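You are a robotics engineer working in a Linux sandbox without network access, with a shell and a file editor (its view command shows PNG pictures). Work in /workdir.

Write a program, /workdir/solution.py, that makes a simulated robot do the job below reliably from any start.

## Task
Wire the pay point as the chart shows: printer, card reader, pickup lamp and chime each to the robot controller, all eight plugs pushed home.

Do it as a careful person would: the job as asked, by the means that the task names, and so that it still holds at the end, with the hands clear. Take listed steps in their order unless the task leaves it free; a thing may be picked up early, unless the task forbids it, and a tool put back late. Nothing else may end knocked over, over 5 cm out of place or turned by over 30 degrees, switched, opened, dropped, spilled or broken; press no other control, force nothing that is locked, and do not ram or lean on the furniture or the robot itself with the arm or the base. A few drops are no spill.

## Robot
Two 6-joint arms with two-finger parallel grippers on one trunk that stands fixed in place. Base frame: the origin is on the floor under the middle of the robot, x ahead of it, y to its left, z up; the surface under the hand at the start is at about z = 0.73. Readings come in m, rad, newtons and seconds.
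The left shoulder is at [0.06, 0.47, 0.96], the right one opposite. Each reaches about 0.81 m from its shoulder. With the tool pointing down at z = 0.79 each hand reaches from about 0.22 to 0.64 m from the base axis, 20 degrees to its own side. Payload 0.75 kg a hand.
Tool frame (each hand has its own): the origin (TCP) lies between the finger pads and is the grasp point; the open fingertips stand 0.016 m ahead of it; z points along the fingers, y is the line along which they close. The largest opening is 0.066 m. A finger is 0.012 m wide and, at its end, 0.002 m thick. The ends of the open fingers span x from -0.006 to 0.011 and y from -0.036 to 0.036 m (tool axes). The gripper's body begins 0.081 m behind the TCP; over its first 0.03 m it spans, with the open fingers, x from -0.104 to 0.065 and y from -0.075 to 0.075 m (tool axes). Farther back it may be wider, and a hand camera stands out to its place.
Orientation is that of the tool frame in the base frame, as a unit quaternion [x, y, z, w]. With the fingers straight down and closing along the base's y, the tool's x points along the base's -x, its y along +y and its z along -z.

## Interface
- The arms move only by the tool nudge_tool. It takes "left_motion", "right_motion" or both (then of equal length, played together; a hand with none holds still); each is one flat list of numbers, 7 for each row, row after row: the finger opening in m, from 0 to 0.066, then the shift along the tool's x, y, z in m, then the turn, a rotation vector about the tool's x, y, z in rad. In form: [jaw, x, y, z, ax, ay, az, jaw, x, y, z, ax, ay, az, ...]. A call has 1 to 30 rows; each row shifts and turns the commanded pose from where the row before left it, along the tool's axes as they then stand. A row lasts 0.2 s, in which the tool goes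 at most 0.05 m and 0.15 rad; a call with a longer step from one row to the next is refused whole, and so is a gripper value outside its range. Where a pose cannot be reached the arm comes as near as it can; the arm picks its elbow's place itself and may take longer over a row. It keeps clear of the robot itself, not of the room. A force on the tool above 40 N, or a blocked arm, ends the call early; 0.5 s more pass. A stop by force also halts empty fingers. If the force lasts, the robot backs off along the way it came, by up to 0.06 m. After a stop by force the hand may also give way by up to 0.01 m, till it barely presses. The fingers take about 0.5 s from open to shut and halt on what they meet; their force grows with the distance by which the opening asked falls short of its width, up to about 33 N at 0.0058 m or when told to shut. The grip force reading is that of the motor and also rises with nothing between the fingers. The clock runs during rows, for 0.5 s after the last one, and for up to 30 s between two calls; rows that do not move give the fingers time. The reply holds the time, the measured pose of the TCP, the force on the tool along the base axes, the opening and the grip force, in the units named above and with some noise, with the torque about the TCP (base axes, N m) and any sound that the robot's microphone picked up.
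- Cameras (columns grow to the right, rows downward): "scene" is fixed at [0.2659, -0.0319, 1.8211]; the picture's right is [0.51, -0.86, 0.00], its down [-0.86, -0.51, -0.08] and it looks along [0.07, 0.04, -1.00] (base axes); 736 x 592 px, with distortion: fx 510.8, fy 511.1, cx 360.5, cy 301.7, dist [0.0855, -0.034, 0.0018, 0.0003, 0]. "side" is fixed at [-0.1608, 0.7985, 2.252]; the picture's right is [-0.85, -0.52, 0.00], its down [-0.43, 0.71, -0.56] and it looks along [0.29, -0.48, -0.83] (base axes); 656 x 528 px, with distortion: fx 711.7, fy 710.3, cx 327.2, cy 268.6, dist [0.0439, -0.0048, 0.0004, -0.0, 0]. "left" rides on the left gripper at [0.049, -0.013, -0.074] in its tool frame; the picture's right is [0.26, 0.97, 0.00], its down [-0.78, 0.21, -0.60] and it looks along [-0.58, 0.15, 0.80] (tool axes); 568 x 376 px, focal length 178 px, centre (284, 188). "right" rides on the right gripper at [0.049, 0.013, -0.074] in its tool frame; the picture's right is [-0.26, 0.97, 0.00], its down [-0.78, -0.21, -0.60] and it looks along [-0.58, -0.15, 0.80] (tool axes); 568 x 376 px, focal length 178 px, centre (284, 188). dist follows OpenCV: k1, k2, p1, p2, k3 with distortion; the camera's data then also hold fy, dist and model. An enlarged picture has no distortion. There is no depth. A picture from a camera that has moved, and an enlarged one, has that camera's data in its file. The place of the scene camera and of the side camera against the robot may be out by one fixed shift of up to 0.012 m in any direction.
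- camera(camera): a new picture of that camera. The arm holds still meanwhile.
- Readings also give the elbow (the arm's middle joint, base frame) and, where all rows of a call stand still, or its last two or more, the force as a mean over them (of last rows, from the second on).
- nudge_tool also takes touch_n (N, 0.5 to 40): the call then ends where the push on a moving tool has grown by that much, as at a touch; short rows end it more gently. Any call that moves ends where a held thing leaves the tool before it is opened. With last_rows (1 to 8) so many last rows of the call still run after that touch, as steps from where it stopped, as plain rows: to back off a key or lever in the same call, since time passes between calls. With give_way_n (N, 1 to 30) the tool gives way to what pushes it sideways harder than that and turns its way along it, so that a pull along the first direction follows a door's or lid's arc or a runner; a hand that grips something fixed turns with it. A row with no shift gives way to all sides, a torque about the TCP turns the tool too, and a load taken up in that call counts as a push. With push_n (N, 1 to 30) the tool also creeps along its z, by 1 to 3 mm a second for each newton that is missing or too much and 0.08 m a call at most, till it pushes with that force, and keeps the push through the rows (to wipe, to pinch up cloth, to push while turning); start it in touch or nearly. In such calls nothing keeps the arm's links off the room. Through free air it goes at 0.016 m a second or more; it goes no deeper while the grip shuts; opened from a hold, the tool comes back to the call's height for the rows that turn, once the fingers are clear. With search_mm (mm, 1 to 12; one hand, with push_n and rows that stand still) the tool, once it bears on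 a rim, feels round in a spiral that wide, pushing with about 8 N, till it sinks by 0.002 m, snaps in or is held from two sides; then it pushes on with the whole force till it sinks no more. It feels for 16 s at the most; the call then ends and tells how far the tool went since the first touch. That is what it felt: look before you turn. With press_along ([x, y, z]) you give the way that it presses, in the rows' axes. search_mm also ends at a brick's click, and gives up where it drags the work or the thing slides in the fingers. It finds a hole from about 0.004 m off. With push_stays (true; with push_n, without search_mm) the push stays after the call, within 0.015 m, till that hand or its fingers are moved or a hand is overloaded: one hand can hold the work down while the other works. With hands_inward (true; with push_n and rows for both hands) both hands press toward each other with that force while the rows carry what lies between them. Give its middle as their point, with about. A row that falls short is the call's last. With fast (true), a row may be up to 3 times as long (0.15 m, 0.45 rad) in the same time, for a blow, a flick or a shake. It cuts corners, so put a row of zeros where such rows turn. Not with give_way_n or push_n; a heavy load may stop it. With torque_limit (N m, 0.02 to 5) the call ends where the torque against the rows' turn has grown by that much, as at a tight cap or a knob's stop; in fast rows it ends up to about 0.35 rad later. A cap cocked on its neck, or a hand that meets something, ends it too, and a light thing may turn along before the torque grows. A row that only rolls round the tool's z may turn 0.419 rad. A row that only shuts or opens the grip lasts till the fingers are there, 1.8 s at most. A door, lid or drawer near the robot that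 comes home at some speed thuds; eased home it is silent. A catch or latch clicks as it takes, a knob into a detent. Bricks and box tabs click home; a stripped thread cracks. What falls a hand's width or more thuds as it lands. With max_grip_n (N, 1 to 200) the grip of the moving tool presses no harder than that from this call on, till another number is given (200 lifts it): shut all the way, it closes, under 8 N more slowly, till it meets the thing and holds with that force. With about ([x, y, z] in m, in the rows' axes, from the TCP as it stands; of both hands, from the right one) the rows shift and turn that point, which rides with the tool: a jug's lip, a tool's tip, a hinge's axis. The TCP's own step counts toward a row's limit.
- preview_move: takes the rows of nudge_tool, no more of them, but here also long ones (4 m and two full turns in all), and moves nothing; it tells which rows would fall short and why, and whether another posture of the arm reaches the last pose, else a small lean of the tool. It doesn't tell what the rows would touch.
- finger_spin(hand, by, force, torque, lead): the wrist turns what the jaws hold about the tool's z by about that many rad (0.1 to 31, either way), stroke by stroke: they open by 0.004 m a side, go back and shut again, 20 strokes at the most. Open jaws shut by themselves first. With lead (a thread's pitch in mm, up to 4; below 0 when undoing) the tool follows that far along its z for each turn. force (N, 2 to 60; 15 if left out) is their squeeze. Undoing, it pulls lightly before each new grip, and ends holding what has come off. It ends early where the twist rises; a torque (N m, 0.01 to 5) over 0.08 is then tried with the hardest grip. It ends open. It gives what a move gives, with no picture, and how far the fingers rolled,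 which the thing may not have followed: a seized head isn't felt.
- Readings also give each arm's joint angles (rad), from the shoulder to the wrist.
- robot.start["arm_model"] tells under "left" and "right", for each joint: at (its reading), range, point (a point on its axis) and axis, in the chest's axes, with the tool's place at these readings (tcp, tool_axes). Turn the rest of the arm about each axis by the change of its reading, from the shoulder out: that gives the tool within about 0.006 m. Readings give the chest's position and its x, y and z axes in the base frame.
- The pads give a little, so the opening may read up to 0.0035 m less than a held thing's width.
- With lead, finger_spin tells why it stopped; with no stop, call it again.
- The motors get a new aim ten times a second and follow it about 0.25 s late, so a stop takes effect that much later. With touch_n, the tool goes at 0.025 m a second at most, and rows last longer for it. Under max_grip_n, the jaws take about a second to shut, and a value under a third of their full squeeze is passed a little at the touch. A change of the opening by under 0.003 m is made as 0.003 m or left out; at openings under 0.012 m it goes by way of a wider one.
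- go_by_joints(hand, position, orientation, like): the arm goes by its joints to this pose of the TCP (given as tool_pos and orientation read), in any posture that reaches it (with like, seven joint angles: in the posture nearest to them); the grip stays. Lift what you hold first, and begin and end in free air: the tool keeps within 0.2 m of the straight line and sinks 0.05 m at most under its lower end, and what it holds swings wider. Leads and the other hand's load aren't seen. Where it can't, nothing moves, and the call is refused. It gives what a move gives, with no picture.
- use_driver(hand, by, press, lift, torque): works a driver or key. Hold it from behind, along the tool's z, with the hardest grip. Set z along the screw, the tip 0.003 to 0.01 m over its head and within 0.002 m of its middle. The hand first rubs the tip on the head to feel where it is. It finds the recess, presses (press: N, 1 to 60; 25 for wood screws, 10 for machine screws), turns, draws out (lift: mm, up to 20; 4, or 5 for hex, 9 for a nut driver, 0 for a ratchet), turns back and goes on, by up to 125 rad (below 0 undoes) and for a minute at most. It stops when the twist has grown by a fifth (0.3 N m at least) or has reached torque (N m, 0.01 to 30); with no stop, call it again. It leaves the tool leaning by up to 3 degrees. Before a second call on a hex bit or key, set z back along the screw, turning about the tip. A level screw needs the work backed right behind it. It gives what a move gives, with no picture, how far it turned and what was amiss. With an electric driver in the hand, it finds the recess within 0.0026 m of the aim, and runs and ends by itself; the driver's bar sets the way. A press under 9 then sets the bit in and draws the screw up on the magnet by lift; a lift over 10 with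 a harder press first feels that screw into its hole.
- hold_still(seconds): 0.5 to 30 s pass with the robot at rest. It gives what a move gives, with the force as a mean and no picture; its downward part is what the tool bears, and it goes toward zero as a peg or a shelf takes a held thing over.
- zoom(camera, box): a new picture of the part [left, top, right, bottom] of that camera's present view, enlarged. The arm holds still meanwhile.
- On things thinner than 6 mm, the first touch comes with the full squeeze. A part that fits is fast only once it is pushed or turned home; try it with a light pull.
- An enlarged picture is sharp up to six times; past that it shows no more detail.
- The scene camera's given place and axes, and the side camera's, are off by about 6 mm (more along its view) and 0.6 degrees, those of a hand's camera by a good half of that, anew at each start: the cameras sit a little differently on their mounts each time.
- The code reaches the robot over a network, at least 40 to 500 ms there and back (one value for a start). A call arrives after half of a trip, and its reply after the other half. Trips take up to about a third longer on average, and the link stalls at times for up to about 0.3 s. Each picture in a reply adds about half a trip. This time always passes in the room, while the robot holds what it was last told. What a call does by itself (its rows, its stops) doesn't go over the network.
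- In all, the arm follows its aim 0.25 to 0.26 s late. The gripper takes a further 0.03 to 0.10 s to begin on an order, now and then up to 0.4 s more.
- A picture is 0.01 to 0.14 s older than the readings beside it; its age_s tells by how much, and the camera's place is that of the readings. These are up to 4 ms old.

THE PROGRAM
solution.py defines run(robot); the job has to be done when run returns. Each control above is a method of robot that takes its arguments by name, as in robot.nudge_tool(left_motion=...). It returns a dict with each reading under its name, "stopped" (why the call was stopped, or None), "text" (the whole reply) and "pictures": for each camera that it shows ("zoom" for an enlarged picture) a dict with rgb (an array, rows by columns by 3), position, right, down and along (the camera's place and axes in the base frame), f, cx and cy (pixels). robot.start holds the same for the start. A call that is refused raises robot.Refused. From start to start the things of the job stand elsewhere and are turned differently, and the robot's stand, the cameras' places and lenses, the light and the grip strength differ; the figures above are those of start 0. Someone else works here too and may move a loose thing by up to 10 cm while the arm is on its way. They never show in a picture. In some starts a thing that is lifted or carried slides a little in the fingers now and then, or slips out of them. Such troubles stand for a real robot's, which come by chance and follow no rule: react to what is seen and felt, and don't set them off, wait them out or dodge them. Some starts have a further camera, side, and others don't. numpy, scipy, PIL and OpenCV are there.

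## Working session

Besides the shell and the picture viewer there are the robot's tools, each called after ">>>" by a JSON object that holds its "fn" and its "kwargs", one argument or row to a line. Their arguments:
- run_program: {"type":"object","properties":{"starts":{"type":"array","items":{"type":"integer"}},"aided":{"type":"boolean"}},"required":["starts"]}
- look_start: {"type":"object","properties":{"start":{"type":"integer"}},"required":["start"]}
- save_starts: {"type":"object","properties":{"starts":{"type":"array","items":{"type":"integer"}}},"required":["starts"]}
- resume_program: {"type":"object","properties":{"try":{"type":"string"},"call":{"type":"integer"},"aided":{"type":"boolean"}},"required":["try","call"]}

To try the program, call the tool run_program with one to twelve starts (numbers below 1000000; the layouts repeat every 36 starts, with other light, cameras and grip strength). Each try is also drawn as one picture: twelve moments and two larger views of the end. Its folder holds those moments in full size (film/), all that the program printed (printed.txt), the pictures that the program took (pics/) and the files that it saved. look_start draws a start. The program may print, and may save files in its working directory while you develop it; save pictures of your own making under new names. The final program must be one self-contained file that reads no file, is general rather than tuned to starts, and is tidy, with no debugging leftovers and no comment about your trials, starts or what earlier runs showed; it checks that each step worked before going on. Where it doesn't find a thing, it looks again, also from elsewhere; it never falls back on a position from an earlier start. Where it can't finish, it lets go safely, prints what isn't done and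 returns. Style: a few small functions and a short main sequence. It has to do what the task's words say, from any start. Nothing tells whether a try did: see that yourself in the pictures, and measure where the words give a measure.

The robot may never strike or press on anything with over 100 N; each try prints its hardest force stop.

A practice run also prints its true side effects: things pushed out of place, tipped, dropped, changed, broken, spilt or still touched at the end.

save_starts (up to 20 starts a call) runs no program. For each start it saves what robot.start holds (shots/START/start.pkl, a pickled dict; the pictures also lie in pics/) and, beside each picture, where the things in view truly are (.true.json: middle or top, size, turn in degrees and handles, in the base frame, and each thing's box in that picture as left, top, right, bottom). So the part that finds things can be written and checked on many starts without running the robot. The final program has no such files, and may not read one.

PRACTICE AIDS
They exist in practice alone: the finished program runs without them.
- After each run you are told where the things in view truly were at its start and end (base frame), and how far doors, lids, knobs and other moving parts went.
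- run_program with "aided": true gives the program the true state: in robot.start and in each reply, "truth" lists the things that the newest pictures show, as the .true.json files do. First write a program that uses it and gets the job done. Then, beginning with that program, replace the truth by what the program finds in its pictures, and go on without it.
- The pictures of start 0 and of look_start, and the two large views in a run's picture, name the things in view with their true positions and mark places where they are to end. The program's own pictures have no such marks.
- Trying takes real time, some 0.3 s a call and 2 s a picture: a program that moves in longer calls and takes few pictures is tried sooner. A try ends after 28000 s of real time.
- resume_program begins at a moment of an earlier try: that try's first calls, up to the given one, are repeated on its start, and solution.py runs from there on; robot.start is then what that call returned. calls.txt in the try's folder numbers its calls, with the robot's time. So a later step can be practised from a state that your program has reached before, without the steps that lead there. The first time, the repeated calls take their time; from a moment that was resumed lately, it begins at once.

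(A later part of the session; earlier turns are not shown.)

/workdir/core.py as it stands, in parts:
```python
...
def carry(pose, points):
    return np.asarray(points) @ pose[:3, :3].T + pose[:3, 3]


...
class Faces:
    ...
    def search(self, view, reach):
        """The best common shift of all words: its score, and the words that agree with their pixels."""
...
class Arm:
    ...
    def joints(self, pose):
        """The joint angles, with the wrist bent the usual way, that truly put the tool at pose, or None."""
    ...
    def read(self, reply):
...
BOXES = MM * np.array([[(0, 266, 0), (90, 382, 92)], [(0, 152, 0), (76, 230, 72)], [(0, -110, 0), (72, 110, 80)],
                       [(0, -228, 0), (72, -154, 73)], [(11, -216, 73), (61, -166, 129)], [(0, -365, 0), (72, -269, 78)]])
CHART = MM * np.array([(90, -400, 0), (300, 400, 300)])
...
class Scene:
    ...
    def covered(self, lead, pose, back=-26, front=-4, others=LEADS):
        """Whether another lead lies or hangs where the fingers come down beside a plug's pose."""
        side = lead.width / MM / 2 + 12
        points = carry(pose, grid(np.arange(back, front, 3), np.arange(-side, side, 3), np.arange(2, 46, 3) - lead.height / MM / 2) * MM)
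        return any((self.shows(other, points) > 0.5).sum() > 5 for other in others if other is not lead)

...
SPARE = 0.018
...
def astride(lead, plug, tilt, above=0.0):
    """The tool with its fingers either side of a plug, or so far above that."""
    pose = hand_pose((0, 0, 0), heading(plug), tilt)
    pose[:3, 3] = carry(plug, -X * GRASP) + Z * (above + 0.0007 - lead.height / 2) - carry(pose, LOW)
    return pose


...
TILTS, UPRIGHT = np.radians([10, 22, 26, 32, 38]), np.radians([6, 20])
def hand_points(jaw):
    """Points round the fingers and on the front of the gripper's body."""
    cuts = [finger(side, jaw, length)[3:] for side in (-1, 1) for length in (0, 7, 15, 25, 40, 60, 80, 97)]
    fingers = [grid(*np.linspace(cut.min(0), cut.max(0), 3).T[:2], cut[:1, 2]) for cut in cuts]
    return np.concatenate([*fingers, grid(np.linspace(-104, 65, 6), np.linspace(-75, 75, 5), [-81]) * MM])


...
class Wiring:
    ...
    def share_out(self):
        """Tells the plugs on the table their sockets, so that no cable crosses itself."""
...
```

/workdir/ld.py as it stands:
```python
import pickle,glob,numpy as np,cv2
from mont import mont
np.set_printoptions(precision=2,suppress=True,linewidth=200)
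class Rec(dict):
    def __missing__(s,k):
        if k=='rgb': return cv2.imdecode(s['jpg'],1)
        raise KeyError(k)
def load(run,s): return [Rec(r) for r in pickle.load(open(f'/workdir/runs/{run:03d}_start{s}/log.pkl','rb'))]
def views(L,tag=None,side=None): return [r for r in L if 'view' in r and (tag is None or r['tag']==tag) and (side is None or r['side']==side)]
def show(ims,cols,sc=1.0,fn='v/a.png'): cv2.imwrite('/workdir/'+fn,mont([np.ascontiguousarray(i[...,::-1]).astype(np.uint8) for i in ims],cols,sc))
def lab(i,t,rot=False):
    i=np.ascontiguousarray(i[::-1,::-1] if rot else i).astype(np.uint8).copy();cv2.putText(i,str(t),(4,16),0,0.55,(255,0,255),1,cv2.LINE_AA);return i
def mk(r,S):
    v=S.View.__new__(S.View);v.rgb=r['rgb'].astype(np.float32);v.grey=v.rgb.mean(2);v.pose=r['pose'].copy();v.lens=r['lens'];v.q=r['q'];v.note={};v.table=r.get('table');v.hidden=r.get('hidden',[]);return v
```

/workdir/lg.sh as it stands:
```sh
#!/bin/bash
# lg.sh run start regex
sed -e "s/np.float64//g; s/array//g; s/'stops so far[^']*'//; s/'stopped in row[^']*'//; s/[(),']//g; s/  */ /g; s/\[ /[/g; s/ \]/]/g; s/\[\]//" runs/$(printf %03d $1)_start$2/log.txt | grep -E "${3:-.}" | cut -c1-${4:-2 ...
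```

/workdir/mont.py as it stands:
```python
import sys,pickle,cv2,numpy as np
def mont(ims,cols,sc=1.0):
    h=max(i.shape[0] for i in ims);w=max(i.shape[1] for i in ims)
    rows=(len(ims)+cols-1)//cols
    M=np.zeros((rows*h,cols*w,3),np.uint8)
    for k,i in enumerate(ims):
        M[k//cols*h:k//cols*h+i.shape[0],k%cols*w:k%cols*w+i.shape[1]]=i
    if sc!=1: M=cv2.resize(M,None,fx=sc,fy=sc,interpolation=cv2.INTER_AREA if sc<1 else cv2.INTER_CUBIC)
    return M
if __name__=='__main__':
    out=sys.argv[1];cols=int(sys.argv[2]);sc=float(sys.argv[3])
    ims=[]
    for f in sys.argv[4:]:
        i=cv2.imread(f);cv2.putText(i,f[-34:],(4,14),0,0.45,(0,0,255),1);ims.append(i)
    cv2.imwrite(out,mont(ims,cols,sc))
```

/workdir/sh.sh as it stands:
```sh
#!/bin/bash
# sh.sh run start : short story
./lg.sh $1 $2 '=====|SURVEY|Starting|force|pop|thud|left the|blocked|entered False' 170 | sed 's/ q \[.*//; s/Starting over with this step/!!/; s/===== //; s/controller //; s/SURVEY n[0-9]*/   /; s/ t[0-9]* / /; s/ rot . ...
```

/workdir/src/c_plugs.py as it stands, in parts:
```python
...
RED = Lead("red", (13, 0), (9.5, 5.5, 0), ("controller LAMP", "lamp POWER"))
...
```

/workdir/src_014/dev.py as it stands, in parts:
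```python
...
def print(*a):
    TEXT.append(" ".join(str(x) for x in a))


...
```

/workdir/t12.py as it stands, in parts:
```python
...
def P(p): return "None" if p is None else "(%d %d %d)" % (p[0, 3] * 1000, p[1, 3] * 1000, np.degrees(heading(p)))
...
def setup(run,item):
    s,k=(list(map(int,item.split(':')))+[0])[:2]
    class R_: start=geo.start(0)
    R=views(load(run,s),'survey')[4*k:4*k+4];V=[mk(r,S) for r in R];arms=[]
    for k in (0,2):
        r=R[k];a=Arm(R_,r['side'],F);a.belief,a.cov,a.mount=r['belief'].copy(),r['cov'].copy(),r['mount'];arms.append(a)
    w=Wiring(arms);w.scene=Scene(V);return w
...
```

View /workdir/v/a.png

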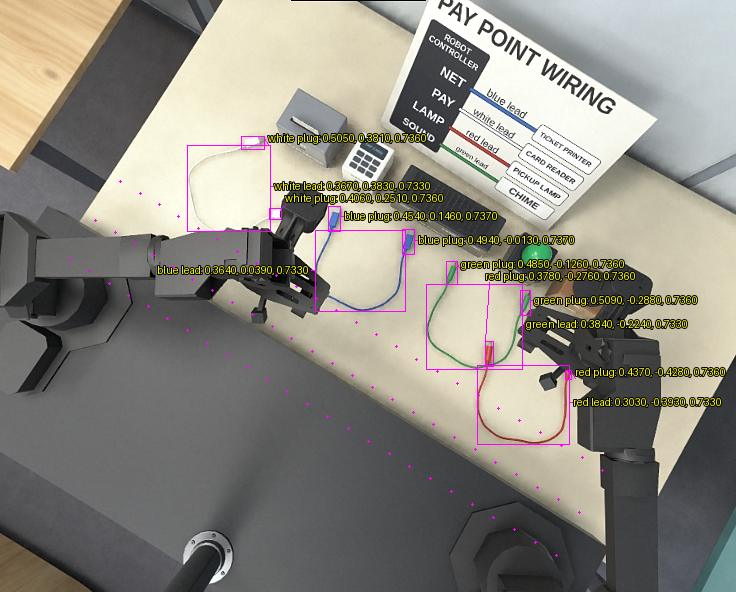

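>>> {"fn": "run_program", "kwargs": {
  "starts": [99,88,93,94,102,73,104,95,79,92,77,72]
}}

```text
start 99: the simulator could not run this start; take another

start 88: the simulator could not run this start; take another

start 93: the simulator could not run this start; take another

start 94: the simulator could not run this start; take another

start 102: the program ran to its end; ended at 1557 s after 624 calls; force stops 0; side effects: none; picture: runs/015_start102/film.png
truly, at the start (base frame, m): blue lead middle [0.328, 0.048, 0.734]; blue plug middle [0.436, -0.042, 0.737], turned -94.0 degrees; blue plug middle [0.447, 0.122, 0.737], turned -94.0 degrees; white lead middle [0.324, 0.309, 0.733]; white plug middle [0.421, 0.21, 0.736], turned -99.0 degrees; white plug middle [0.447, 0.372, 0.736], turned -99.0 degrees; red lead middle [0.437, -0.415, 0.733]; red plug middle [0.507, -0.295, 0.736], turned -67.0 degrees; red plug middle [0.572, -0.446, 0.736], turned -67.0 degrees; green lead middle [0.344, -0.032, 0.733]; green plug middle [0.475, 0.018, 0.736], turned -105.0 degrees; green plug middle [0.433, -0.141, 0.736], turned -105.0 degrees
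truly, at the end (base frame, m): blue lead middle [0.423, 0.152, 0.753]; blue plug middle [0.526, 0.029, 0.772], turned -93.0 degrees; blue plug middle [0.526, 0.272, 0.773], turned -91.0 degrees; white lead middle [0.416, 0.063, 0.749]; white plug middle [0.524, -0.025, 0.772], turned -88.0 degrees; white plug middle [0.523, 0.142, 0.772], turned -95.0 degrees; red lead middle [0.416, -0.163, 0.748]; red plug middle [0.525, -0.076, 0.772], turned -90.0 degrees; red plug middle [0.524, -0.24, 0.772], turned -90.0 degrees; green lead middle [0.422, -0.246, 0.752]; green plug middle [0.526, -0.128, 0.772], turned -89.0 degrees; green plug middle [0.527, -0.365, 0.772], turned -90.0 degrees
All eight plugs are home. 14 steps 1 troubles

start 73: the simulator could not run this start; take another

start 104: the program ran to its end; ended at 1673 s after 654 calls; force stops 0; side effects: none; picture: runs/015_start104/film.png
truly, at the start (base frame, m): blue lead middle [0.353, -0.026, 0.733]; blue plug middle [0.436, -0.139, 0.737], turned -108.0 degrees; blue plug middle [0.486, 0.017, 0.737], turned -108.0 degrees; white lead middle [0.323, 0.311, 0.733]; white plug middle [0.393, 0.191, 0.736], turned -114.0 degrees; white plug middle [0.458, 0.342, 0.736], turned -114.0 degrees; red lead middle [0.426, -0.392, 0.733]; red plug middle [0.529, -0.3, 0.736], turned -85.0 degrees; red plug middle [0.545, -0.463, 0.736], turned -85.0 degrees; green lead middle [0.33, -0.144, 0.734]; green plug middle [0.455, -0.081, 0.736], turned -99.0 degrees; green plug middle [0.43, -0.243, 0.736], turned -99.0 degrees
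truly, at the end (base frame, m): blue lead middle [0.423, 0.145, 0.751]; blue plug middle [0.526, 0.028, 0.772], turned -90.0 degrees; blue plug middle [0.526, 0.272, 0.772], turned -90.0 degrees; white lead middle [0.416, 0.072, 0.75]; white plug middle [0.524, -0.024, 0.772], turned -90.0 degrees; white plug middle [0.524, 0.141, 0.771], turned -94.0 degrees; red lead middle [0.415, -0.157, 0.75]; red plug middle [0.524, -0.076, 0.773], turned -89.0 degrees; red plug middle [0.524, -0.24, 0.772], turned -90.0 degrees; green lead middle [0.424, -0.246, 0.749]; green plug middle [0.527, -0.128, 0.772], turned -90.0 degrees; green plug middle [0.527, -0.365, 0.772], turned -91.0 degrees
All eight plugs are home. 16 steps 0 troubles

start 95: the program ran to its end; ended at 1555 s after 628 calls; force stops 0; side effects: none; picture: runs/015_start95/film.png
truly, at the start (base frame, m): blue lead middle [0.362, -0.098, 0.733]; blue plug middle [0.501, -0.114, 0.737], turned -61.0 degrees; blue plug middle [0.421, 0.029, 0.737], turned -61.0 degrees; white lead middle [0.396, 0.306, 0.733]; white plug middle [0.484, 0.199, 0.736], turned -104.0 degrees; white plug middle [0.524, 0.358, 0.736], turned -104.0 degrees; red lead middle [0.493, -0.355, 0.733]; red plug middle [0.581, -0.444, 0.736], turned -107.0 degrees; green lead middle [0.319, -0.172, 0.734]; green plug middle [0.396, -0.055, 0.736], turned -68.0 degrees; green plug middle [0.455, -0.207, 0.736], turned -69.0 degrees; wiring chart middle [0.749, -0.014, 0.863], turned -90.0 degrees
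truly, at the end (base frame, m): blue lead middle [0.423, 0.15, 0.752]; blue plug middle [0.526, 0.029, 0.772], turned -92.0 degrees; blue plug middle [0.526, 0.272, 0.772], turned -89.0 degrees; white lead middle [0.416, 0.065, 0.749]; white plug middle [0.524, -0.024, 0.772], turned -90.0 degrees; white plug middle [0.524, 0.141, 0.772], turned -94.0 degrees; red lead middle [0.424, -0.193, 0.749]; red plug middle [0.524, -0.076, 0.772], turned -90.0 degrees; red plug middle [0.525, -0.24, 0.771], turned -90.0 degrees; green lead middle [0.421, -0.243, 0.748]; green plug middle [0.527, -0.128, 0.772], turned -90.0 degrees; green plug middle [0.527, -0.365, 0.772], turned -90.0 degrees
All eight plugs are home. 15 steps 0 troubles

start 79: the program ran to its end; ended at 2139 s after 768 calls; force stops 0; side effects: none; picture: runs/015_start79/film.png
truly, at the start (base frame, m): blue lead middle [0.372, -0.017, 0.733]; blue plug middle [0.486, -0.098, 0.737], turned -90.0 degrees; blue plug middle [0.485, 0.066, 0.737], turned -87.0 degrees; white lead middle [0.279, 0.321, 0.733]; white plug middle [0.324, 0.19, 0.736], turned -125.0 degrees; white plug middle [0.417, 0.325, 0.736], turned -125.0 degrees; red lead middle [0.434, -0.403, 0.733]; red plug middle [0.509, -0.287, 0.736], turned -69.0 degrees; red plug middle [0.568, -0.44, 0.736], turned -69.0 degrees; green lead middle [0.354, -0.07, 0.733]; green plug middle [0.459, 0.015, 0.736], turned -87.0 degrees; green plug middle [0.478, -0.147, 0.736], turned -89.0 degrees
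truly, at the end (base frame, m): blue lead middle [0.423, 0.152, 0.748]; blue plug middle [0.526, 0.029, 0.773], turned -94.0 degrees; blue plug middle [0.526, 0.272, 0.772], turned -89.0 degrees; white lead middle [0.416, 0.055, 0.75]; white plug middle [0.524, -0.025, 0.773], turned -85.0 degrees; white plug middle [0.524, 0.14, 0.772], turned -90.0 degrees; red lead middle [0.415, -0.164, 0.749]; red plug middle [0.523, -0.077, 0.772], turned -87.0 degrees; red plug middle [0.525, -0.24, 0.772], turned -90.0 degrees; green lead middle [0.422, -0.245, 0.752]; green plug middle [0.527, -0.128, 0.772], turned -89.0 degrees; green plug middle [0.527, -0.365, 0.772], turned -90.0 degrees
All eight plugs are home. 19 steps 1 troubles

start 92: the simulator could not run this start; take another

start 77: the program ran to its end; ended at 1096 s after 523 calls; force stops 0; side effects: none; picture: runs/015_start77/film.png
truly, at the start (base frame, m): blue lead middle [0.314, 0.046, 0.733]; blue plug middle [0.423, -0.042, 0.737], turned -93.0 degrees; blue plug middle [0.432, 0.122, 0.737], turned -93.0 degrees; white lead middle [0.277, 0.172, 0.734]; white plug middle [0.379, 0.079, 0.736], turned -96.0 degrees; white plug middle [0.396, 0.242, 0.736], turned -96.0 degrees; red lead middle [0.263, -0.196, 0.734]; red plug middle [0.402, -0.186, 0.736], turned -122.0 degrees; red plug middle [0.315, -0.324, 0.736], turned -122.0 degrees; green lead middle [0.374, -0.188, 0.733]; green plug middle [0.487, -0.105, 0.736], turned -89.0 degrees; green plug middle [0.49, -0.269, 0.736], turned -89.0 degrees
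truly, at the end (base frame, m): blue lead middle [0.424, 0.15, 0.748]; blue plug middle [0.526, 0.029, 0.772], turned -92.0 degrees; blue plug middle [0.526, 0.272, 0.772], turned -89.0 degrees; white lead middle [0.416, 0.054, 0.75]; white plug middle [0.523, -0.026, 0.773], turned -83.0 degrees; white plug middle [0.524, 0.14, 0.772], turned -91.0 degrees; red lead middle [0.415, -0.156, 0.749]; red plug middle [0.525, -0.076, 0.771], turned -90.0 degrees; red plug middle [0.524, -0.24, 0.772], turned -90.0 degrees; green lead middle [0.424, -0.246, 0.749]; green plug middle [0.527, -0.128, 0.772], turned -90.0 degrees; green plug middle [0.527, -0.365, 0.772], turned -90.0 degrees
All eight plugs are home. 10 steps 0 troubles

start 72: the program ran to its end; ended at 1425 s after 595 calls; force stops 0; side effects: none; picture: runs/015_start72/film.png
truly, at the start (base frame, m): blue lead middle [0.364, 0.039, 0.733]; blue plug middle [0.494, -0.013, 0.737], turned -76.0 degrees; blue plug middle [0.454, 0.146, 0.737], turned -76.0 degrees; white lead middle [0.367, 0.383, 0.733]; white plug middle [0.406, 0.251, 0.736], turned -127.0 degrees; white plug middle [0.505, 0.381, 0.736], turned -127.0 degrees; red lead middle [0.303, -0.393, 0.733]; red plug middle [0.378, -0.276, 0.736], turned -69.0 degrees; red plug middle [0.437, -0.428, 0.736], turned -69.0 degrees; green lead middle [0.384, -0.224, 0.733]; green plug middle [0.485, -0.126, 0.736], turned -82.0 degrees; green plug middle [0.509, -0.288, 0.736], turned -82.0 degrees
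truly, at the end (base frame, m): blue lead middle [0.424, 0.15, 0.748]; blue plug middle [0.526, 0.029, 0.772], turned -93.0 degrees; blue plug middle [0.526, 0.272, 0.772], turned -88.0 degrees; white lead middle [0.416, 0.058, 0.75]; white plug middle [0.524, -0.025, 0.773], turned -88.0 degrees; white plug middle [0.524, 0.141, 0.772], turned -92.0 degrees; red lead middle [0.416, -0.159, 0.749]; red plug middle [0.525, -0.076, 0.772], turned -90.0 degrees; red plug middle [0.525, -0.24, 0.772], turned -90.0 degrees; green lead middle [0.424, -0.246, 0.748]; green plug middle [0.527, -0.128, 0.772], turned -90.0 degrees; green plug middle [0.527, -0.365, 0.772], turned -90.0 degrees
All eight plugs are home. 13 steps 0 troubles
```

```bash
cd /workdir; ls -d runs/015*; for s in 99 88 93; do ls -la runs/015_start$s 2>&1 | head; done; free -m; cat /sys/fs/cgroup/memory.max /sys/fs/cgroup/memory.peak /sys/fs/cgroup/memory.events 2>&1; dmesg 2>&1 | tail -5; df -h /workdir /tmp | cat; du -sh runs; ls -la runs/015_start79
```

```text
runs/015_start102
runs/015_start104
runs/015_start72
runs/015_start73
runs/015_start77
runs/015_start79
runs/015_start88
runs/015_start92
runs/015_start93
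runs/015_start94
runs/015_start95
runs/015_start99
total 104
drwxr-xr-x  4 agent agent  4096 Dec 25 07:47 .
drwxr-xr-x 68 agent agent  4096 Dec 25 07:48 ..
drwxr-xr-x  2 agent agent 20480 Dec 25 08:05 .link
drwxr-xr-x  2 agent agent  4096 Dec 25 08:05 pics
-rw-r--r--  1 agent agent     0 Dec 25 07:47 printed.txt
-rw-r--r--  1 agent agent 69181 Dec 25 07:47 solution.py
total 100
drwxr-xr-x  4 agent agent  4096 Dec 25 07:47 .
drwxr-xr-x 68 agent agent  4096 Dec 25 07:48 ..
drwxr-xr-x  2 agent agent 20480 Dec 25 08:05 .link
drwxr-xr-x  2 agent agent  4096 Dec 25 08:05 pics
-rw-r--r--  1 agent agent     0 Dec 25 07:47 printed.txt
-rw-r--r--  1 agent agent 69181 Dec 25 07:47 solution.py
total 100
drwxr-xr-x  4 agent agent  4096 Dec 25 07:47 .
drwxr-xr-x 68 agent agent  4096 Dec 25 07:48 ..
drwxr-xr-x  2 agent agent 20480 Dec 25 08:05 .link
drwxr-xr-x  2 agent agent  4096 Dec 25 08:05 pics
-rw-r--r--  1 agent agent     0 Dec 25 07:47 printed.txt
-rw-r--r--  1 agent agent 69181 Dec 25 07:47 solution.py
               total        used        free      shared  buff/cache   available
Mem:            3984         368        3516          13         331        3616
Swap:              0           0           0
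cat: /sys/fs/cgroup/memory.max: No such file or directory
cat: /sys/fs/cgroup/memory.peak: No such file or directory
cat: /sys/fs/cgroup/memory.events: No such file or directory
bash: line 151: dmesg: command not found
Filesystem      Size  Used Avail Use% Mounted on
/dev/vda        252G  5.7G   76G   8% /
/dev/vda        252G  5.7G   76G   8% /
4.1G	runs
total 63112
drwxr-xr-x  4 agent agent     4096 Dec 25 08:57 .
drwxr-xr-x 68 agent agent     4096 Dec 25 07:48 ..
-rw-r--r--  1 agent agent    16632 Jan  1  1970 calls.txt
drwxr-xr-x  2 agent agent     4096 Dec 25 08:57 film
-rw-r--r--  1 agent agent  1207808 Jan  1  1970 film.png
-rw-r--r--  1 agent agent 63248565 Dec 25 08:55 log.pkl
-rw-r--r--  1 agent agent    37228 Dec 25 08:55 log.txt
drwxr-xr-x  2 agent agent    20480 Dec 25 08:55 pics
-rw-r--r--  1 agent agent       46 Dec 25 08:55 printed.txt
-rw-r--r--  1 agent agent    69181 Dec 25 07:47 solution.py
```

```bash
cd /workdir && for s in 102 104 79; do echo "--- $s"; ./sh.sh 15 $s 130 ; done
```

```text
--- 102
    b:-90 7 -4-79 171 -4 g:-94 -94 -14-52 66 -14 w:-77 421 -9-103 260 -8 r:-18 -240 2346 -392 23
tug n29 R -72 -262 -160 [-0.08 0. 0.]
    b:-90 7 -4-79 171 -4 g:-94 -93 -15 w:-77 421 -9-103 260 -8 r:-101 -236 3345 -392 23
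tug n52 R -72 -445 -160 [-0.12 0. 0.]
    b:-79 171 -4-90 7 -4 g:-94 -94 -14-52 65 -15 w:-77 421 -8-103 260 -7 r:-100 -237 28-67 -407 13
relay n75 R red -100 -237 28 -200 -116 0 tilt 10
    b:-90 7 -4-79 171 -4 g:-52 65 -15-94 -94 -14 w:-76 421 -8-102 260 -7 r:-90 -392 -27-200 -104 30
relay n103 L blue -79 171 -4 -200 233 0 tilt 10
    b:-91 7 -9-199 237 19 g:-94 -94 -15-52 65 -16 w:-76 421 -9-103 260 -8 r:-90 -392 -28-200 -104 30
plug_in n131 L blue -91 7 -9 NET tilt 32
    b:-199 244 41 g:-94 -93 -14-52 66 -14C w:-77 421 -9-103 260 -8 r:-90 -392 -28-200 -104 29
plug_in n187 R red -90 -392 -28 lamp POWER tilt 22
    b:-199 244 41 g:-94 -94 -15-52 65 -14C w:-76 421 -9-103 260 -7 r:-200 -101 28
plug_in n228 R green -94 -94 -15 chime IN tilt 22
    b:-199 245 44 g:-83 22 61 w:-76 421 -9-103 260 -6 r:-200 -100 30
relay n282 L white -103 260 -6 -130 86 0 tilt 10
    b:-199 245 44 g:-83 22 61 w:-120 73 -21-102 396 47 r:-200 -100 30
plug_in n310 R green -83 22 61 SOUND tilt 22
    b:-199 245 44 w:-120 72 -22-100 393 42 r:-200 -99 31
plug_in n361 L white -100 393 42 reader DATA tilt 32
    b:-199 245 44 w:-120 74 -5C r:-200 -99 30
plug_in n409 L blue -199 245 44 printer NET tilt 22
    w:-120 73 -6 r:-200 -99 31
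plug_in n462 R white -120 73 -6 PAY tilt 38
    r:-200 -99 31
plug_in n511 R red -200 -99 31 LAMP tilt 22
!!: the red plug has slid in the fingers.
    r:-95 -17 5
plug_in n553 R red -95 -17 5 LAMP tilt 22
--- 104
    b:-91 -93 -17-41 63 -17 g:-72 -33 -8-98 -196 -10 w:-133 237 -24-67 387 -23 r:20 -414 54 -249 6
tug n27 R -76 -250 170 [-0.12 0. 0.]
    b:-91 -93 -17-41 62 -18 g:-98 -196 -9-72 -33 -8 w:-133 237 -23-67 387 -23 r:16 -415 -3-110 -246 6
tug n50 R -72 -415 -170 [-0.12 0. 0.]
    b:-41 62 -18-92 -94 -18 g:-72 -33 -8-98 -196 -8 w:-67 387 -22-132 237 -24 r:-110 -245 10-100 -411 0
relay n72 R red -110 -245 10 -200 -116 0 tilt 10
    b:-92 -94 -18-41 62 -18 g:-98 -197 -10-72 -33 -9 w:-134 237 -23-67 387 -23 r:-112 -406 -34-193 -107 18
relay n97 L white -134 237 -23 -165 26 0 tilt 10
    b:-92 -93 -17-41 62 -17 g:-98 -196 -9-72 -33 -9 w:-158 14 -24-104 341 43 r:-112 -406 -34-193 -107 18
relay n125 L blue -41 62 -17 -165 233 0 tilt 22
    b:-98 -90 -38-159 242 23 g:-72 -33 -7-97 -196 -9 w:-157 13 -29-104 340 40 r:-112 -405 -34-193 -107 18
plug_in n156 R green -72 -33 -7 SOUND tilt 22
    b:-159 242 23-98 -90 -38 g:-97 -196 -5 w:-158 13 -30-104 340 41 r:-112 -406 -34-193 -107 18
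plug_in n206 R green -97 -196 -5 chime IN tilt 22
    b:-159 242 22-98 -90 -38C w:-158 11 -30-102 337 33 r:-111 -402 -22-124 -186 4
relay n257 R red -111 -402 -22 -200 -251 0 tilt 10
    b:-159 242 23-98 -90 -38C w:-158 11 -30-103 338 37 r:-124 -186 5-199 -248 9
plug_in n283 L white -103 338 37 reader DATA tilt 32
    b:-159 242 26C-98 -90 -39C w:-158 13 -29 r:-199 -248 9-124 -186 5
relay n329 L white -158 13 -29 -165 26 0 tilt 10
    b:-159 244 27C-98 -90 -40C w:-158 13 -29 r:-124 -186 5-199 -248 9
tug n359 R -141 -56 150 [-0.08 0. 0.]
    b:-170 -85 -33-158 243 31C w:-158 13 -30 r:-125 -197 -18C-199 -248 10
plug_in n383 L blue -170 -85 -33 NET tilt 38
    b:-158 242 20C w:-158 13 -32 r:-125 -197 -18C-199 -247 11
plug_in n434 R white -158 13 -32 PAY tilt 32
    b:-144 238 71 r:-125 -197 -18C-199 -248 10
plug_in n481 L blue -144 238 71 printer NET tilt 22
    r:-125 -197 -18C-199 -248 10
plug_in n538 R red -125 -197 -18 LAMP tilt 22
    r:-195 -263 -55
plug_in n587 R red -195 -263 -55 lamp POWER tilt 22
--- 79
    b:-40 -46 3-40 117 3 g:-49 -97 0-68 66 3 w:-204 233 -35-110 367 -35 r:42 -387 21-16 -233 21
tug n27 R -76 -254 -170 [-0.08 0.06 0.]
    b:-40 -49 -2-40 117 2 g:-69 65 3-49 -97 1 w:-204 233 -35-109 367 -34 r:39 -389 0-92 -175 24
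tug n49 R -72 -394 -170 [-0.12 0. 0.]
    b:-40 -48 -1-41 117 2 g:-68 66 3-49 -97 1 w:-204 233 -34-110 367 -34 r:-78 -387 0-93 -174 30
tug n72 R -141 -199 -160 [-0.12 0.06 0.]
    b:-40 -47 2-40 117 2 g:-68 66 3-49 -97 0 w:-110 367 -35-204 234 -35 r:-212 -117 34-81 -387 -13
relay n94 L white -204 234 -35 -200 86 0 tilt 10
    b:-40 -48 -1-43 118 8 g:-68 65 3-49 -97 2 w:-187 73 -25C-120 361 31 r:-212 -117 34-81 -387 -12
relay n123 R red -81 -387 -12 -200 -221 0 tilt 10
    b:-43 118 8-40 -49 -1 g:-68 66 3-49 -97 1 w:-187 73 -26C-120 361 31 r:-211 -121 -3-193 -219 10
plug_in n148 R red -193 -219 10 lamp POWER tilt 26
    b:-40 -47 1-42 118 8 g:-69 66 3-49 -97 1 w:-187 73 -25C-119 360 25 r:-203 -106 7C
plug_in n196 R green -49 -97 1 chime IN tilt 22
    b:-43 118 8-40 -47 0 g:-89 31 63 w:-121 362 30-187 72 -26C r:-241 -94 62
plug_in n245 R green -89 31 63 SOUND tilt 22
    b:-41 -47 3-42 118 8 w:-186 73 -25C-120 361 29 r:-241 -94 62
relay n294 R blue -41 -47 3 -95 48 0 tilt 22
    b:-97 58 37-42 117 6 w:-121 362 30-187 73 -27 r:-241 -94 62
relay n326 R red -241 -94 62 -130 -56 0 tilt 10
    b:-96 59 37-42 117 7 w:-187 73 -27-120 362 31 r:-127 -50 6
plug_in n357 L blue -42 117 7 printer NET tilt 22
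    b:-74 43 -35 w:-121 354 2-130 288 29C r:-127 -50 6
tug n412 L -213 232 -140 [-0.04 0. 0.]
    b:-74 44 -39 w:-160 273 28C-121 353 0 r:-127 -50 6
relay n435 L white -121 353 0 -200 311 0 tilt 10
    b:-76 43 -43 w:-161 272 27C-203 308 -4 r:-127 -50 6
plug_in n462 L blue -76 43 -43 NET tilt 32
 entered False n489 tip [-0.31 -6.41 -2.45]
 entered False n504 tip [-0.42 -6.21 -1.06]
    w:-160 265 28C-203 309 -5 r:-127 -49 6
plug_in n544 R red -127 -49 6 LAMP tilt 22
    w:-160 265 27C-203 310 -5
tug n594 L -192 247 -150 [-0.04 0. 0.]
!!: the fingers do not hold the cable alone.
    w:-159 266 29C-203 308 -5
relay n612 L white -159 266 29 -130 26 0 tilt 22
    w:-203 316 44-129 25 0
plug_in n639 L white -203 316 44 reader DATA tilt 32
    w:-127 18 -17
plug_in n688 R white -127 18 -17 PAY tilt 32
```

```bash
cd /workdir && python - <<'E'
import sys; sys.argv=['x']
from t12 import *
w=setup(15,'79:2');w.share_out();p=w.loose['controller LAMP'];print(P(p),w.scene.covered(RED,p))
for a in w.arms:
    for t in TILTS:
        pose=astride(RED,p,t);pts=carry(pose,hand_points(RED.width+SPARE))
        print(a.side,int(np.degrees(t)),[i for i,(lo,hi) in enumerate([*BOXES,CHART]) if ((pts>lo-.005)&(pts<hi+.005)).all(1).any()],a.joints(pose))
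print(w.arms[1].limits.T)
E
grep -B1 -A12 "n511" runs/015_start102/log.txt | grep -v locate | cut -c1-150 | head -8;  grep -B6 "has slid" runs/015_start102/log.txt | cut -c1-150; sed -n '/===== plug_in n462/,/INSPECT/p' runs/015_start79/log.txt | grep -E "looked|lined|entered|lean" | cut -c1-150
```

```text
(-93 -174 30) False
left 10 [4] None
left 22 [] None
left 26 [] None
left 32 [] None
left 38 [] None
right 10 [4] [ 0.57  0.6   1.85 -0.    0.49  0.06]
right 22 [] [ 0.58  0.54  2.04 -0.06  0.16  0.11]
right 26 [] [ 0.58  0.54  2.09 -0.23  0.04  0.28]
right 32 [] None
right 38 [] None
[[-3.05 -1.82  0.03 -3.05 -1.83 -3.05]
 [ 3.05  1.22  3.11  3.05  2.2   3.05]]
SURVEY n511 b: g: w: r:(-200 -99 31)
PILE b>w g>r rest 0.40
===== plug_in n511 t1272 right red (-200 -99 31) controller LAMP tilt 22 q [ 0.82  0.96  1.01 -0.42  0.92  1.01]
   fit 516 red 1.00 [  1.4   0.2  -0.3  16.5 -51.1   3.5]
   fit 519 red 0.99 [  0.1  -0.1  -0.1  -1.3 -12.5   4.8]
  pinched n522 miss [1.58 0.49 2.54] w 11.6 grip 32.7
   fit 525 red 1.00 [ -1.    0.    1.6  -0.1 -11.2   2.7]
  looked n525 tip [-223.58  -91.56   33.24] rot [-11.   1. 548.] F [-0.4 -0.2 -1.1] w 11.6 slip [ -1.    1.6 -11.2]
   locate right 533 True [ 0.1  -0.53  0.49] [-0.01 -0.01 -0.  ] 0.1s
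  looked n533 tip [-16.22   4.03   3.05] rot [ 8. -8.  5.] F [-2.6 -2.9  1.6] w 11.6 slip [-1.   1.6 -8.4]
  lined n535 tip [-1.49  1.24 -0.2 ] rot [1. 4. 4.] F [-2.6 -3.6  0. ] w 11.6 slip [-1.   1.6 -8.4]
   fit 538 red 0.22 [ 0.8  0.1  0.9  0.  -7.4 -0.8]
   fit 538 red 0.89 [  -0.9   -0.2    3.5    2.  -218.5  -16.1]
   locate right 538 False [-0.  0. -0.] [-0.  0. -0.] 0.0s
Starting over with this step: the red plug has slid in the fingers.
  looked n476 tip [-94.33 -14.08  34.97] rot [   7.   25. -670.] F [ 1.4 -2.2 -2. ] w 14.0 slip [-0.3  0.1 14.5]
  looked n480 tip [-54.69  -1.08  40.58] rot [-7.  3.  2.] F [-1.8  2.9 -0.4] w 14.0 slip [-0.3  0.  16.4]
  looked n484 tip [-15.47  -3.55   2.3 ] rot [-5. -6. -5.] F [-3.3  3.7  0.5] w 14.0 slip [-0.3  0.1 14. ]
  lined n486 tip [-1.62 -0.24  0.6 ] rot [ 2.  1. -1.] F [-3.4  3.8  1.1] w 14.0 slip [-0.3  0.1 14. ]
  looked n489 tip [-0.31 -6.41 -2.45] rot [ -2. -55. -50.] F [-10.9   1.   -2.2] w 14.0 slip [ -0.7   1.4 -67.3]
  entered False n489 tip [-0.31 -6.41 -2.45] rot [ -2. -55. -50.] F [-10.9   1.   -2.2] w 14.0 slip [ -0.7   1.4 -67.3]
  looked n495 tip [-52.06  -1.78  42.61] rot [ -1. -17. -10.] F [ 2.5 -3.5 -0.8] w 14.0 slip [ -0.9   1.4 -69.4]
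  looked n499 tip [-17.01  -4.62   2.47] rot [-3. -8. -8.] F [-3.   3.1  0.2] w 14.0 slip [ -0.9   1.5 -72.3]
  lined n501 tip [-1.63 -0.64 -0.07] rot [-2.  3.  2.] F [-3.7  4.2  1.3] w 14.0 slip [ -0.9   1.5 -72.3]
  looked n504 tip [-0.42 -6.21 -1.06] rot [ -6. -47. -66.] F [-15.2   3.   -3.1] w 14.0 slip [  -1.7    3.1 -165. ]
  entered False n504 tip [-0.42 -6.21 -1.06] rot [ -6. -47. -66.] F [-15.2   3.   -3.1] w 14.0 slip [  -1.7    3.1 -165. ]
  looked n510 tip [-54.05  -1.98  42.53] rot [-3. -1. -8.] F [ 2.3 -3.5 -2.1] w 14.0 slip [  -1.9    3.  -159.2]
  looked n514 tip [-15.07  -3.02   2.29] rot [-4. -2. -2.] F [-3.1  3.   0.3] w 14.0 slip [  -1.9    3.  -156.1]
  lined n516 tip [-2.39  0.26  0.72] rot [-1.  1. -2.] F [-2.7  4.1  0.6] w 14.0 slip [  -1.9    3.  -156.1]
  entered True n517 tip [ 1.31  0.08 -0.23] rot [ 6.  3. -2.] F [-4.7  4.4  2.2] w 14.0 slip [  -1.9    3.  -156.1]
  lean 4 n518 tip [ 2.18  0.13 -0.27] rot [ 7.  1. -1.] F [-7.4  2.4 -0.1] w 14.0 slip [  -1.9    3.  -156.1]
  lean 4 n519 tip [ 2.5   0.07 -0.56] rot [3. 1. 3.] F [-4.9  0.6  6.1] w 14.0 slip [  -1.9    3.  -156.1]
  lean 7 n520 tip [ 3.41  0.25 -0.38] rot [ 2. -1.  1.] F [-6.  -0.1 -2. ] w 14.0 slip [  -1.9    3.  -156.1]
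  lean 7 n521 tip [ 5.48  0.88 -0.22] rot [-1. -2.  1.] F [-6.2  1.4 -5.2] w 14.0 slip [  -1.9    3.  -156.1]
  lean 7 n522 tip [ 5.66  0.81 -0.38] rot [ 2.  0. -5.] F [-8.   1.6  3.1] w 14.0 slip [  -1.9    3.  -156.1]
  lean 10 n523 tip [ 6.25  0.64 -0.55] rot [ 5.  4. -3.] F [-10.9   0.6   0. ] w 14.0 slip [  -1.9    3.  -156.1]
  lean 13 n524 tip [ 6.98  0.59 -0.69] rot [6. 5. 0.] F [-14.3   2.2   0.1] w 14.0 slip [  -1.9    3.  -156.1]
  lean 13 n525 tip [ 7.9  0.6 -0.8] rot [ 0. -0.  8.] F [-15.4  -1.1   4.5] w 14.0 slip [  -1.9    3.  -156.1]
  lean 13 n526 tip [ 7.82  0.61 -0.57] rot [4. 2. 4.] F [-13.8   1.2  -2.5] w 14.0 slip [  -1.9    3.  -156.1]
  lean 16 n527 tip [ 7.97  0.6  -0.8 ] rot [ 6.  2. -1.] F [-14.7   1.1   0.2] w 14.0 slip [  -1.9    3.  -156.1]
  lean 19 n528 tip [11.99  0.81 -0.37] rot [-6. -4. -2.] F [-17.1  -0.3  -3.7] w 14.0 slip [  -1.9    3.  -156.1]
  lean 0 n529 tip [11.73  0.8  -0.3 ] rot [-3.  1.  3.] F [-0.3 -1.7  3.6] w 14.0 slip [  -1.9    3.  -156.1]
```

```bash
cd /workdir && cat > t20.py <<'E'
# entry statistics
import glob,re,sys,numpy as np,collections
rows=[]
for f in sorted(sum([glob.glob('runs/%03d_*/log.txt'%int(r)) for r in sys.argv[1].split(',')],[])):
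    T=open(f).read().split('\n');cur=None
    for i,t in enumerate(T):
        if t.startswith('===== plug_in'): cur=(t.split()[4],t.split()[5],t.split(') ')[1].split(' tilt')[0].split()[-1])
        if t.startswith('  lined'):
            tip=np.array(re.search(r'tip \[([^\]]*)\]',t).group(1).split(),float);n=int(t.split()[1][1:])
            res='slid'
            for u in T[i+1:]:
                if u.startswith('  entered'): res=('direct' if int(u.split()[2][1:])==n+1 else 'search') if 'True' in u else 'miss';break
                if u.startswith(('Starting','=====')): break
            rows.append((f.split('/')[1],n,cur,tip,res))
print(len(rows),collections.Counter(r[4] for r in rows))
for lo,hi in((0,.4),(.4,.7),(.7,1),(1,1.4),(1.4,9)):
    print(lo,hi,collections.Counter(r[4] for r in rows if lo<=np.hypot(*r[3][1:])<hi))
for c in('blue','white','red','green'): print(c,collections.Counter(r[4] for r in rows if r[2][1]==c))
for r in rows:
    if r[4] in('miss','slid'): print(*r)
E
python t20.py 14,15
```

```text
164 Counter({'search': 96, 'direct': 54, 'miss': 11, 'slid': 3})
0 0.4 Counter({'search': 14, 'direct': 6})
0.4 0.7 Counter({'search': 36, 'direct': 19, 'miss': 2, 'slid': 1})
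0.7 1 Counter({'direct': 20, 'search': 19, 'miss': 2, 'slid': 1})
1 1.4 Counter({'search': 23, 'direct': 5, 'miss': 4, 'slid': 1})
1.4 9 Counter({'direct': 4, 'search': 4, 'miss': 3})
blue Counter({'direct': 33, 'search': 4, 'miss': 3, 'slid': 1})
white Counter({'search': 37, 'miss': 8, 'slid': 1})
red Counter({'search': 30, 'direct': 8, 'slid': 1})
green Counter({'search': 25, 'direct': 13})
014_start37 107 ('left', 'blue', 'NET') [-1.77 -0.54  0.57] slid
014_start37 485 ('left', 'white', 'DATA') [-2.71 -1.06  0.25] miss
014_start37 725 ('right', 'white', 'PAY') [-1.64  1.19 -0.24] miss
014_start39 484 ('right', 'white', 'PAY') [-1.59  0.72  0.15] miss
014_start39 499 ('right', 'white', 'PAY') [-2.5   0.02 -0.58] slid
014_start39 544 ('right', 'white', 'PAY') [-2.03  1.13 -0.17] miss
014_start39 556 ('right', 'white', 'PAY') [-2.17  1.14 -0.27] miss
014_start52 154 ('left', 'blue', 'NET') [-2.9  -1.12  1.3 ] miss
014_start57 605 ('right', 'white', 'PAY') [-2.89  1.5  -0.12] miss
014_start57 617 ('right', 'white', 'PAY') [-2.39  1.98  0.96] miss
014_start68 552 ('right', 'white', 'PAY') [-1.44  0.65  0.28] miss
015_start102 535 ('right', 'red', 'LAMP') [-1.49  1.24 -0.2 ] slid
015_start79 486 ('left', 'blue', 'NET') [-1.62 -0.24  0.6 ] miss
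015_start79 501 ('left', 'blue', 'NET') [-1.63 -0.64 -0.07] miss
```

```bash
cd /workdir && cat >> t20.py <<'E'
for key in sorted({r[2] for r in rows}):
    T=np.array([r[3] for r in rows if r[2]==key]);print(key,len(T),T.mean(0).round(2),T.std(0).round(2))
E
python t20.py 14,15 | tail -11; for a in "37 725" "39 484" "39 544" "57 605" "68 552"; do set -- $a; grep -B2 -A5 "lined n$2" runs/014_start$1/log.txt | grep -E "looked|lined|fit" | cut -c1-140; echo; done; python - <<'E'
from ld import *
L=load(14,39)
for r in L:
    if r.get('n') in (485,486,545,546) and 'call' in r: print(r['n'],{k:v for k,v in r['args'].items() if 'motion' not in k},[l for l in r['reply']['text'].split('\n') if not l.startswith(('left','right','chest','time'))])
E
```

```text
015_start79 486 ('left', 'blue', 'NET') [-1.62 -0.24  0.6 ] miss
015_start79 501 ('left', 'blue', 'NET') [-1.63 -0.64 -0.07] miss
('left', 'blue', 'NET') 41 [-2.09 -0.21 -0.27] [0.66 0.57 0.6 ]
('left', 'red', 'LAMP') 1 [-2.3  -0.62  0.25] [0. 0. 0.]
('left', 'white', 'DATA') 19 [-2.2  -0.35  0.16] [0.48 0.65 0.41]
('left', 'white', 'PAY') 3 [-2.03 -0.3   0.18] [0.92 0.32 1.  ]
('right', 'green', 'IN') 19 [-2.27 -0.12 -0.14] [0.48 0.45 0.44]
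('right', 'green', 'SOUND') 19 [-2.34  0.46 -0.09] [0.5  0.46 0.51]
('right', 'red', 'LAMP') 20 [-2.35  0.35  0.01] [0.6  0.63 0.45]
('right', 'red', 'POWER') 18 [-2.2   0.05 -0.32] [0.55 0.61 0.59]
('right', 'white', 'PAY') 24 [-2.19  0.67  0.07] [0.74 0.63 0.59]
  looked n723 tip [-12.92   2.79   2.39] rot [ 2.  0. -0.] F [-2.6 -3.6  0.1] w 15.9 slip [ 1.7  0.6 -1.5]
  lined n725 tip [-1.64  1.19 -0.24] rot [2. 0. 1.] F [-2.7 -3.9  0.1] w 15.9 slip [ 1.7  0.6 -1.5]
   fit 731 white 0.92 [-0.2  0.   0.1 -0.  -2.  -0. ]
  looked n731 tip [-54.87   1.27  41.67] rot [ 0. -6.  0.] F [ 2.8  2.9 -1.8] w 15.9 slip [ 1.5  0.7 -3.6]

  looked n482 tip [-15.67   4.21   2.25] rot [ 6. -5. 11.] F [-2.6 -2.9  1.3] w 15.9 slip [ 0.7 -0.5 -9.2]
  lined n484 tip [-1.59  0.72  0.15] rot [-2. -1. -1.] F [-2.6 -4.4  0.2] w 15.9 slip [ 0.7 -0.5 -9.2]
   fit 487 white 0.79 [ -0.2   0.    1.2  -0.1 -52.5  -0.3]
   fit 487 white 0.91 [ -1.    0.1   1.7   0.3 -74.5  -5. ]
  looked n487 tip [-0.74  7.09  0.1 ] rot [-15. -43.  32.] F [-14.1  -4.5   0.1] w 15.9 slip [ -0.3   1.3 -83.7]

  looked n542 tip [-15.     2.52   2.79] rot [ 2. -4. -1.] F [-3.5 -4.8  0. ] w 15.9 slip [ 0.5 -0.2 -4.6]
  lined n544 tip [-2.03  1.13 -0.17] rot [3. 0. 6.] F [-2.  -4.2  1.5] w 15.9 slip [ 0.5 -0.2 -4.6]
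   fit 550 white 1.00 [-0.   0.   0.  -0.1 -0.7 -0.1]
  looked n550 tip [-54.71   1.32  40.87] rot [ 5. -4. -2.] F [ 2.3  3.9 -1.8] w 15.9 slip [ 0.5 -0.2 -5.4]

  looked n603 tip [-15.68   2.12   2.64] rot [ 2. -7. -1.] F [-2.7 -2.7  1.5] w 15.9 slip [ -0.2  -0.5 179.7]
  lined n605 tip [-2.89  1.5  -0.12] rot [-1. -2.  2.] F [-1.7 -3.3  1. ] w 15.9 slip [ -0.2  -0.5 179.7]
   fit 611 white 0.93 [-0.   0.   0.1 -0.  -1.7 -0.2]
  looked n611 tip [-54.74  -0.75  40.57] rot [-0. -3.  8.] F [ 1.8  3.7 -1.4] w 15.9 slip [ -0.2  -0.4 178. ]

  looked n550 tip [-14.95   3.04   3.47] rot [ 1. -7.  7.] F [-3.3 -2.9  0.3] w 15.8 slip [  1.1   1.  -11.6]
  lined n552 tip [-1.44  0.65  0.28] rot [-2.  5. -0.] F [-3.3 -3.7  0.2] w 15.8 slip [  1.1   1.  -11.6]
   fit 558 white 0.98 [-0.2  0.   0.1  0.1 -2.8 -0.1]
  looked n558 tip [-55.05  -0.36  40.74] rot [-1. -4.  0.] F [ 3.3  3.5 -1.5] w 15.8 slip [  0.9   1.  -14.4]

485 {} []
486 {'push_n': 8, 'search_mm': 3, 'press_along': [-0.7936546750208262, 0.0001907541191861603, 0.6083684906620762]} ['the right tool went since the first touch: [0.0007, 0.0002, 0.0002]']
545 {} []
546 {} []
```

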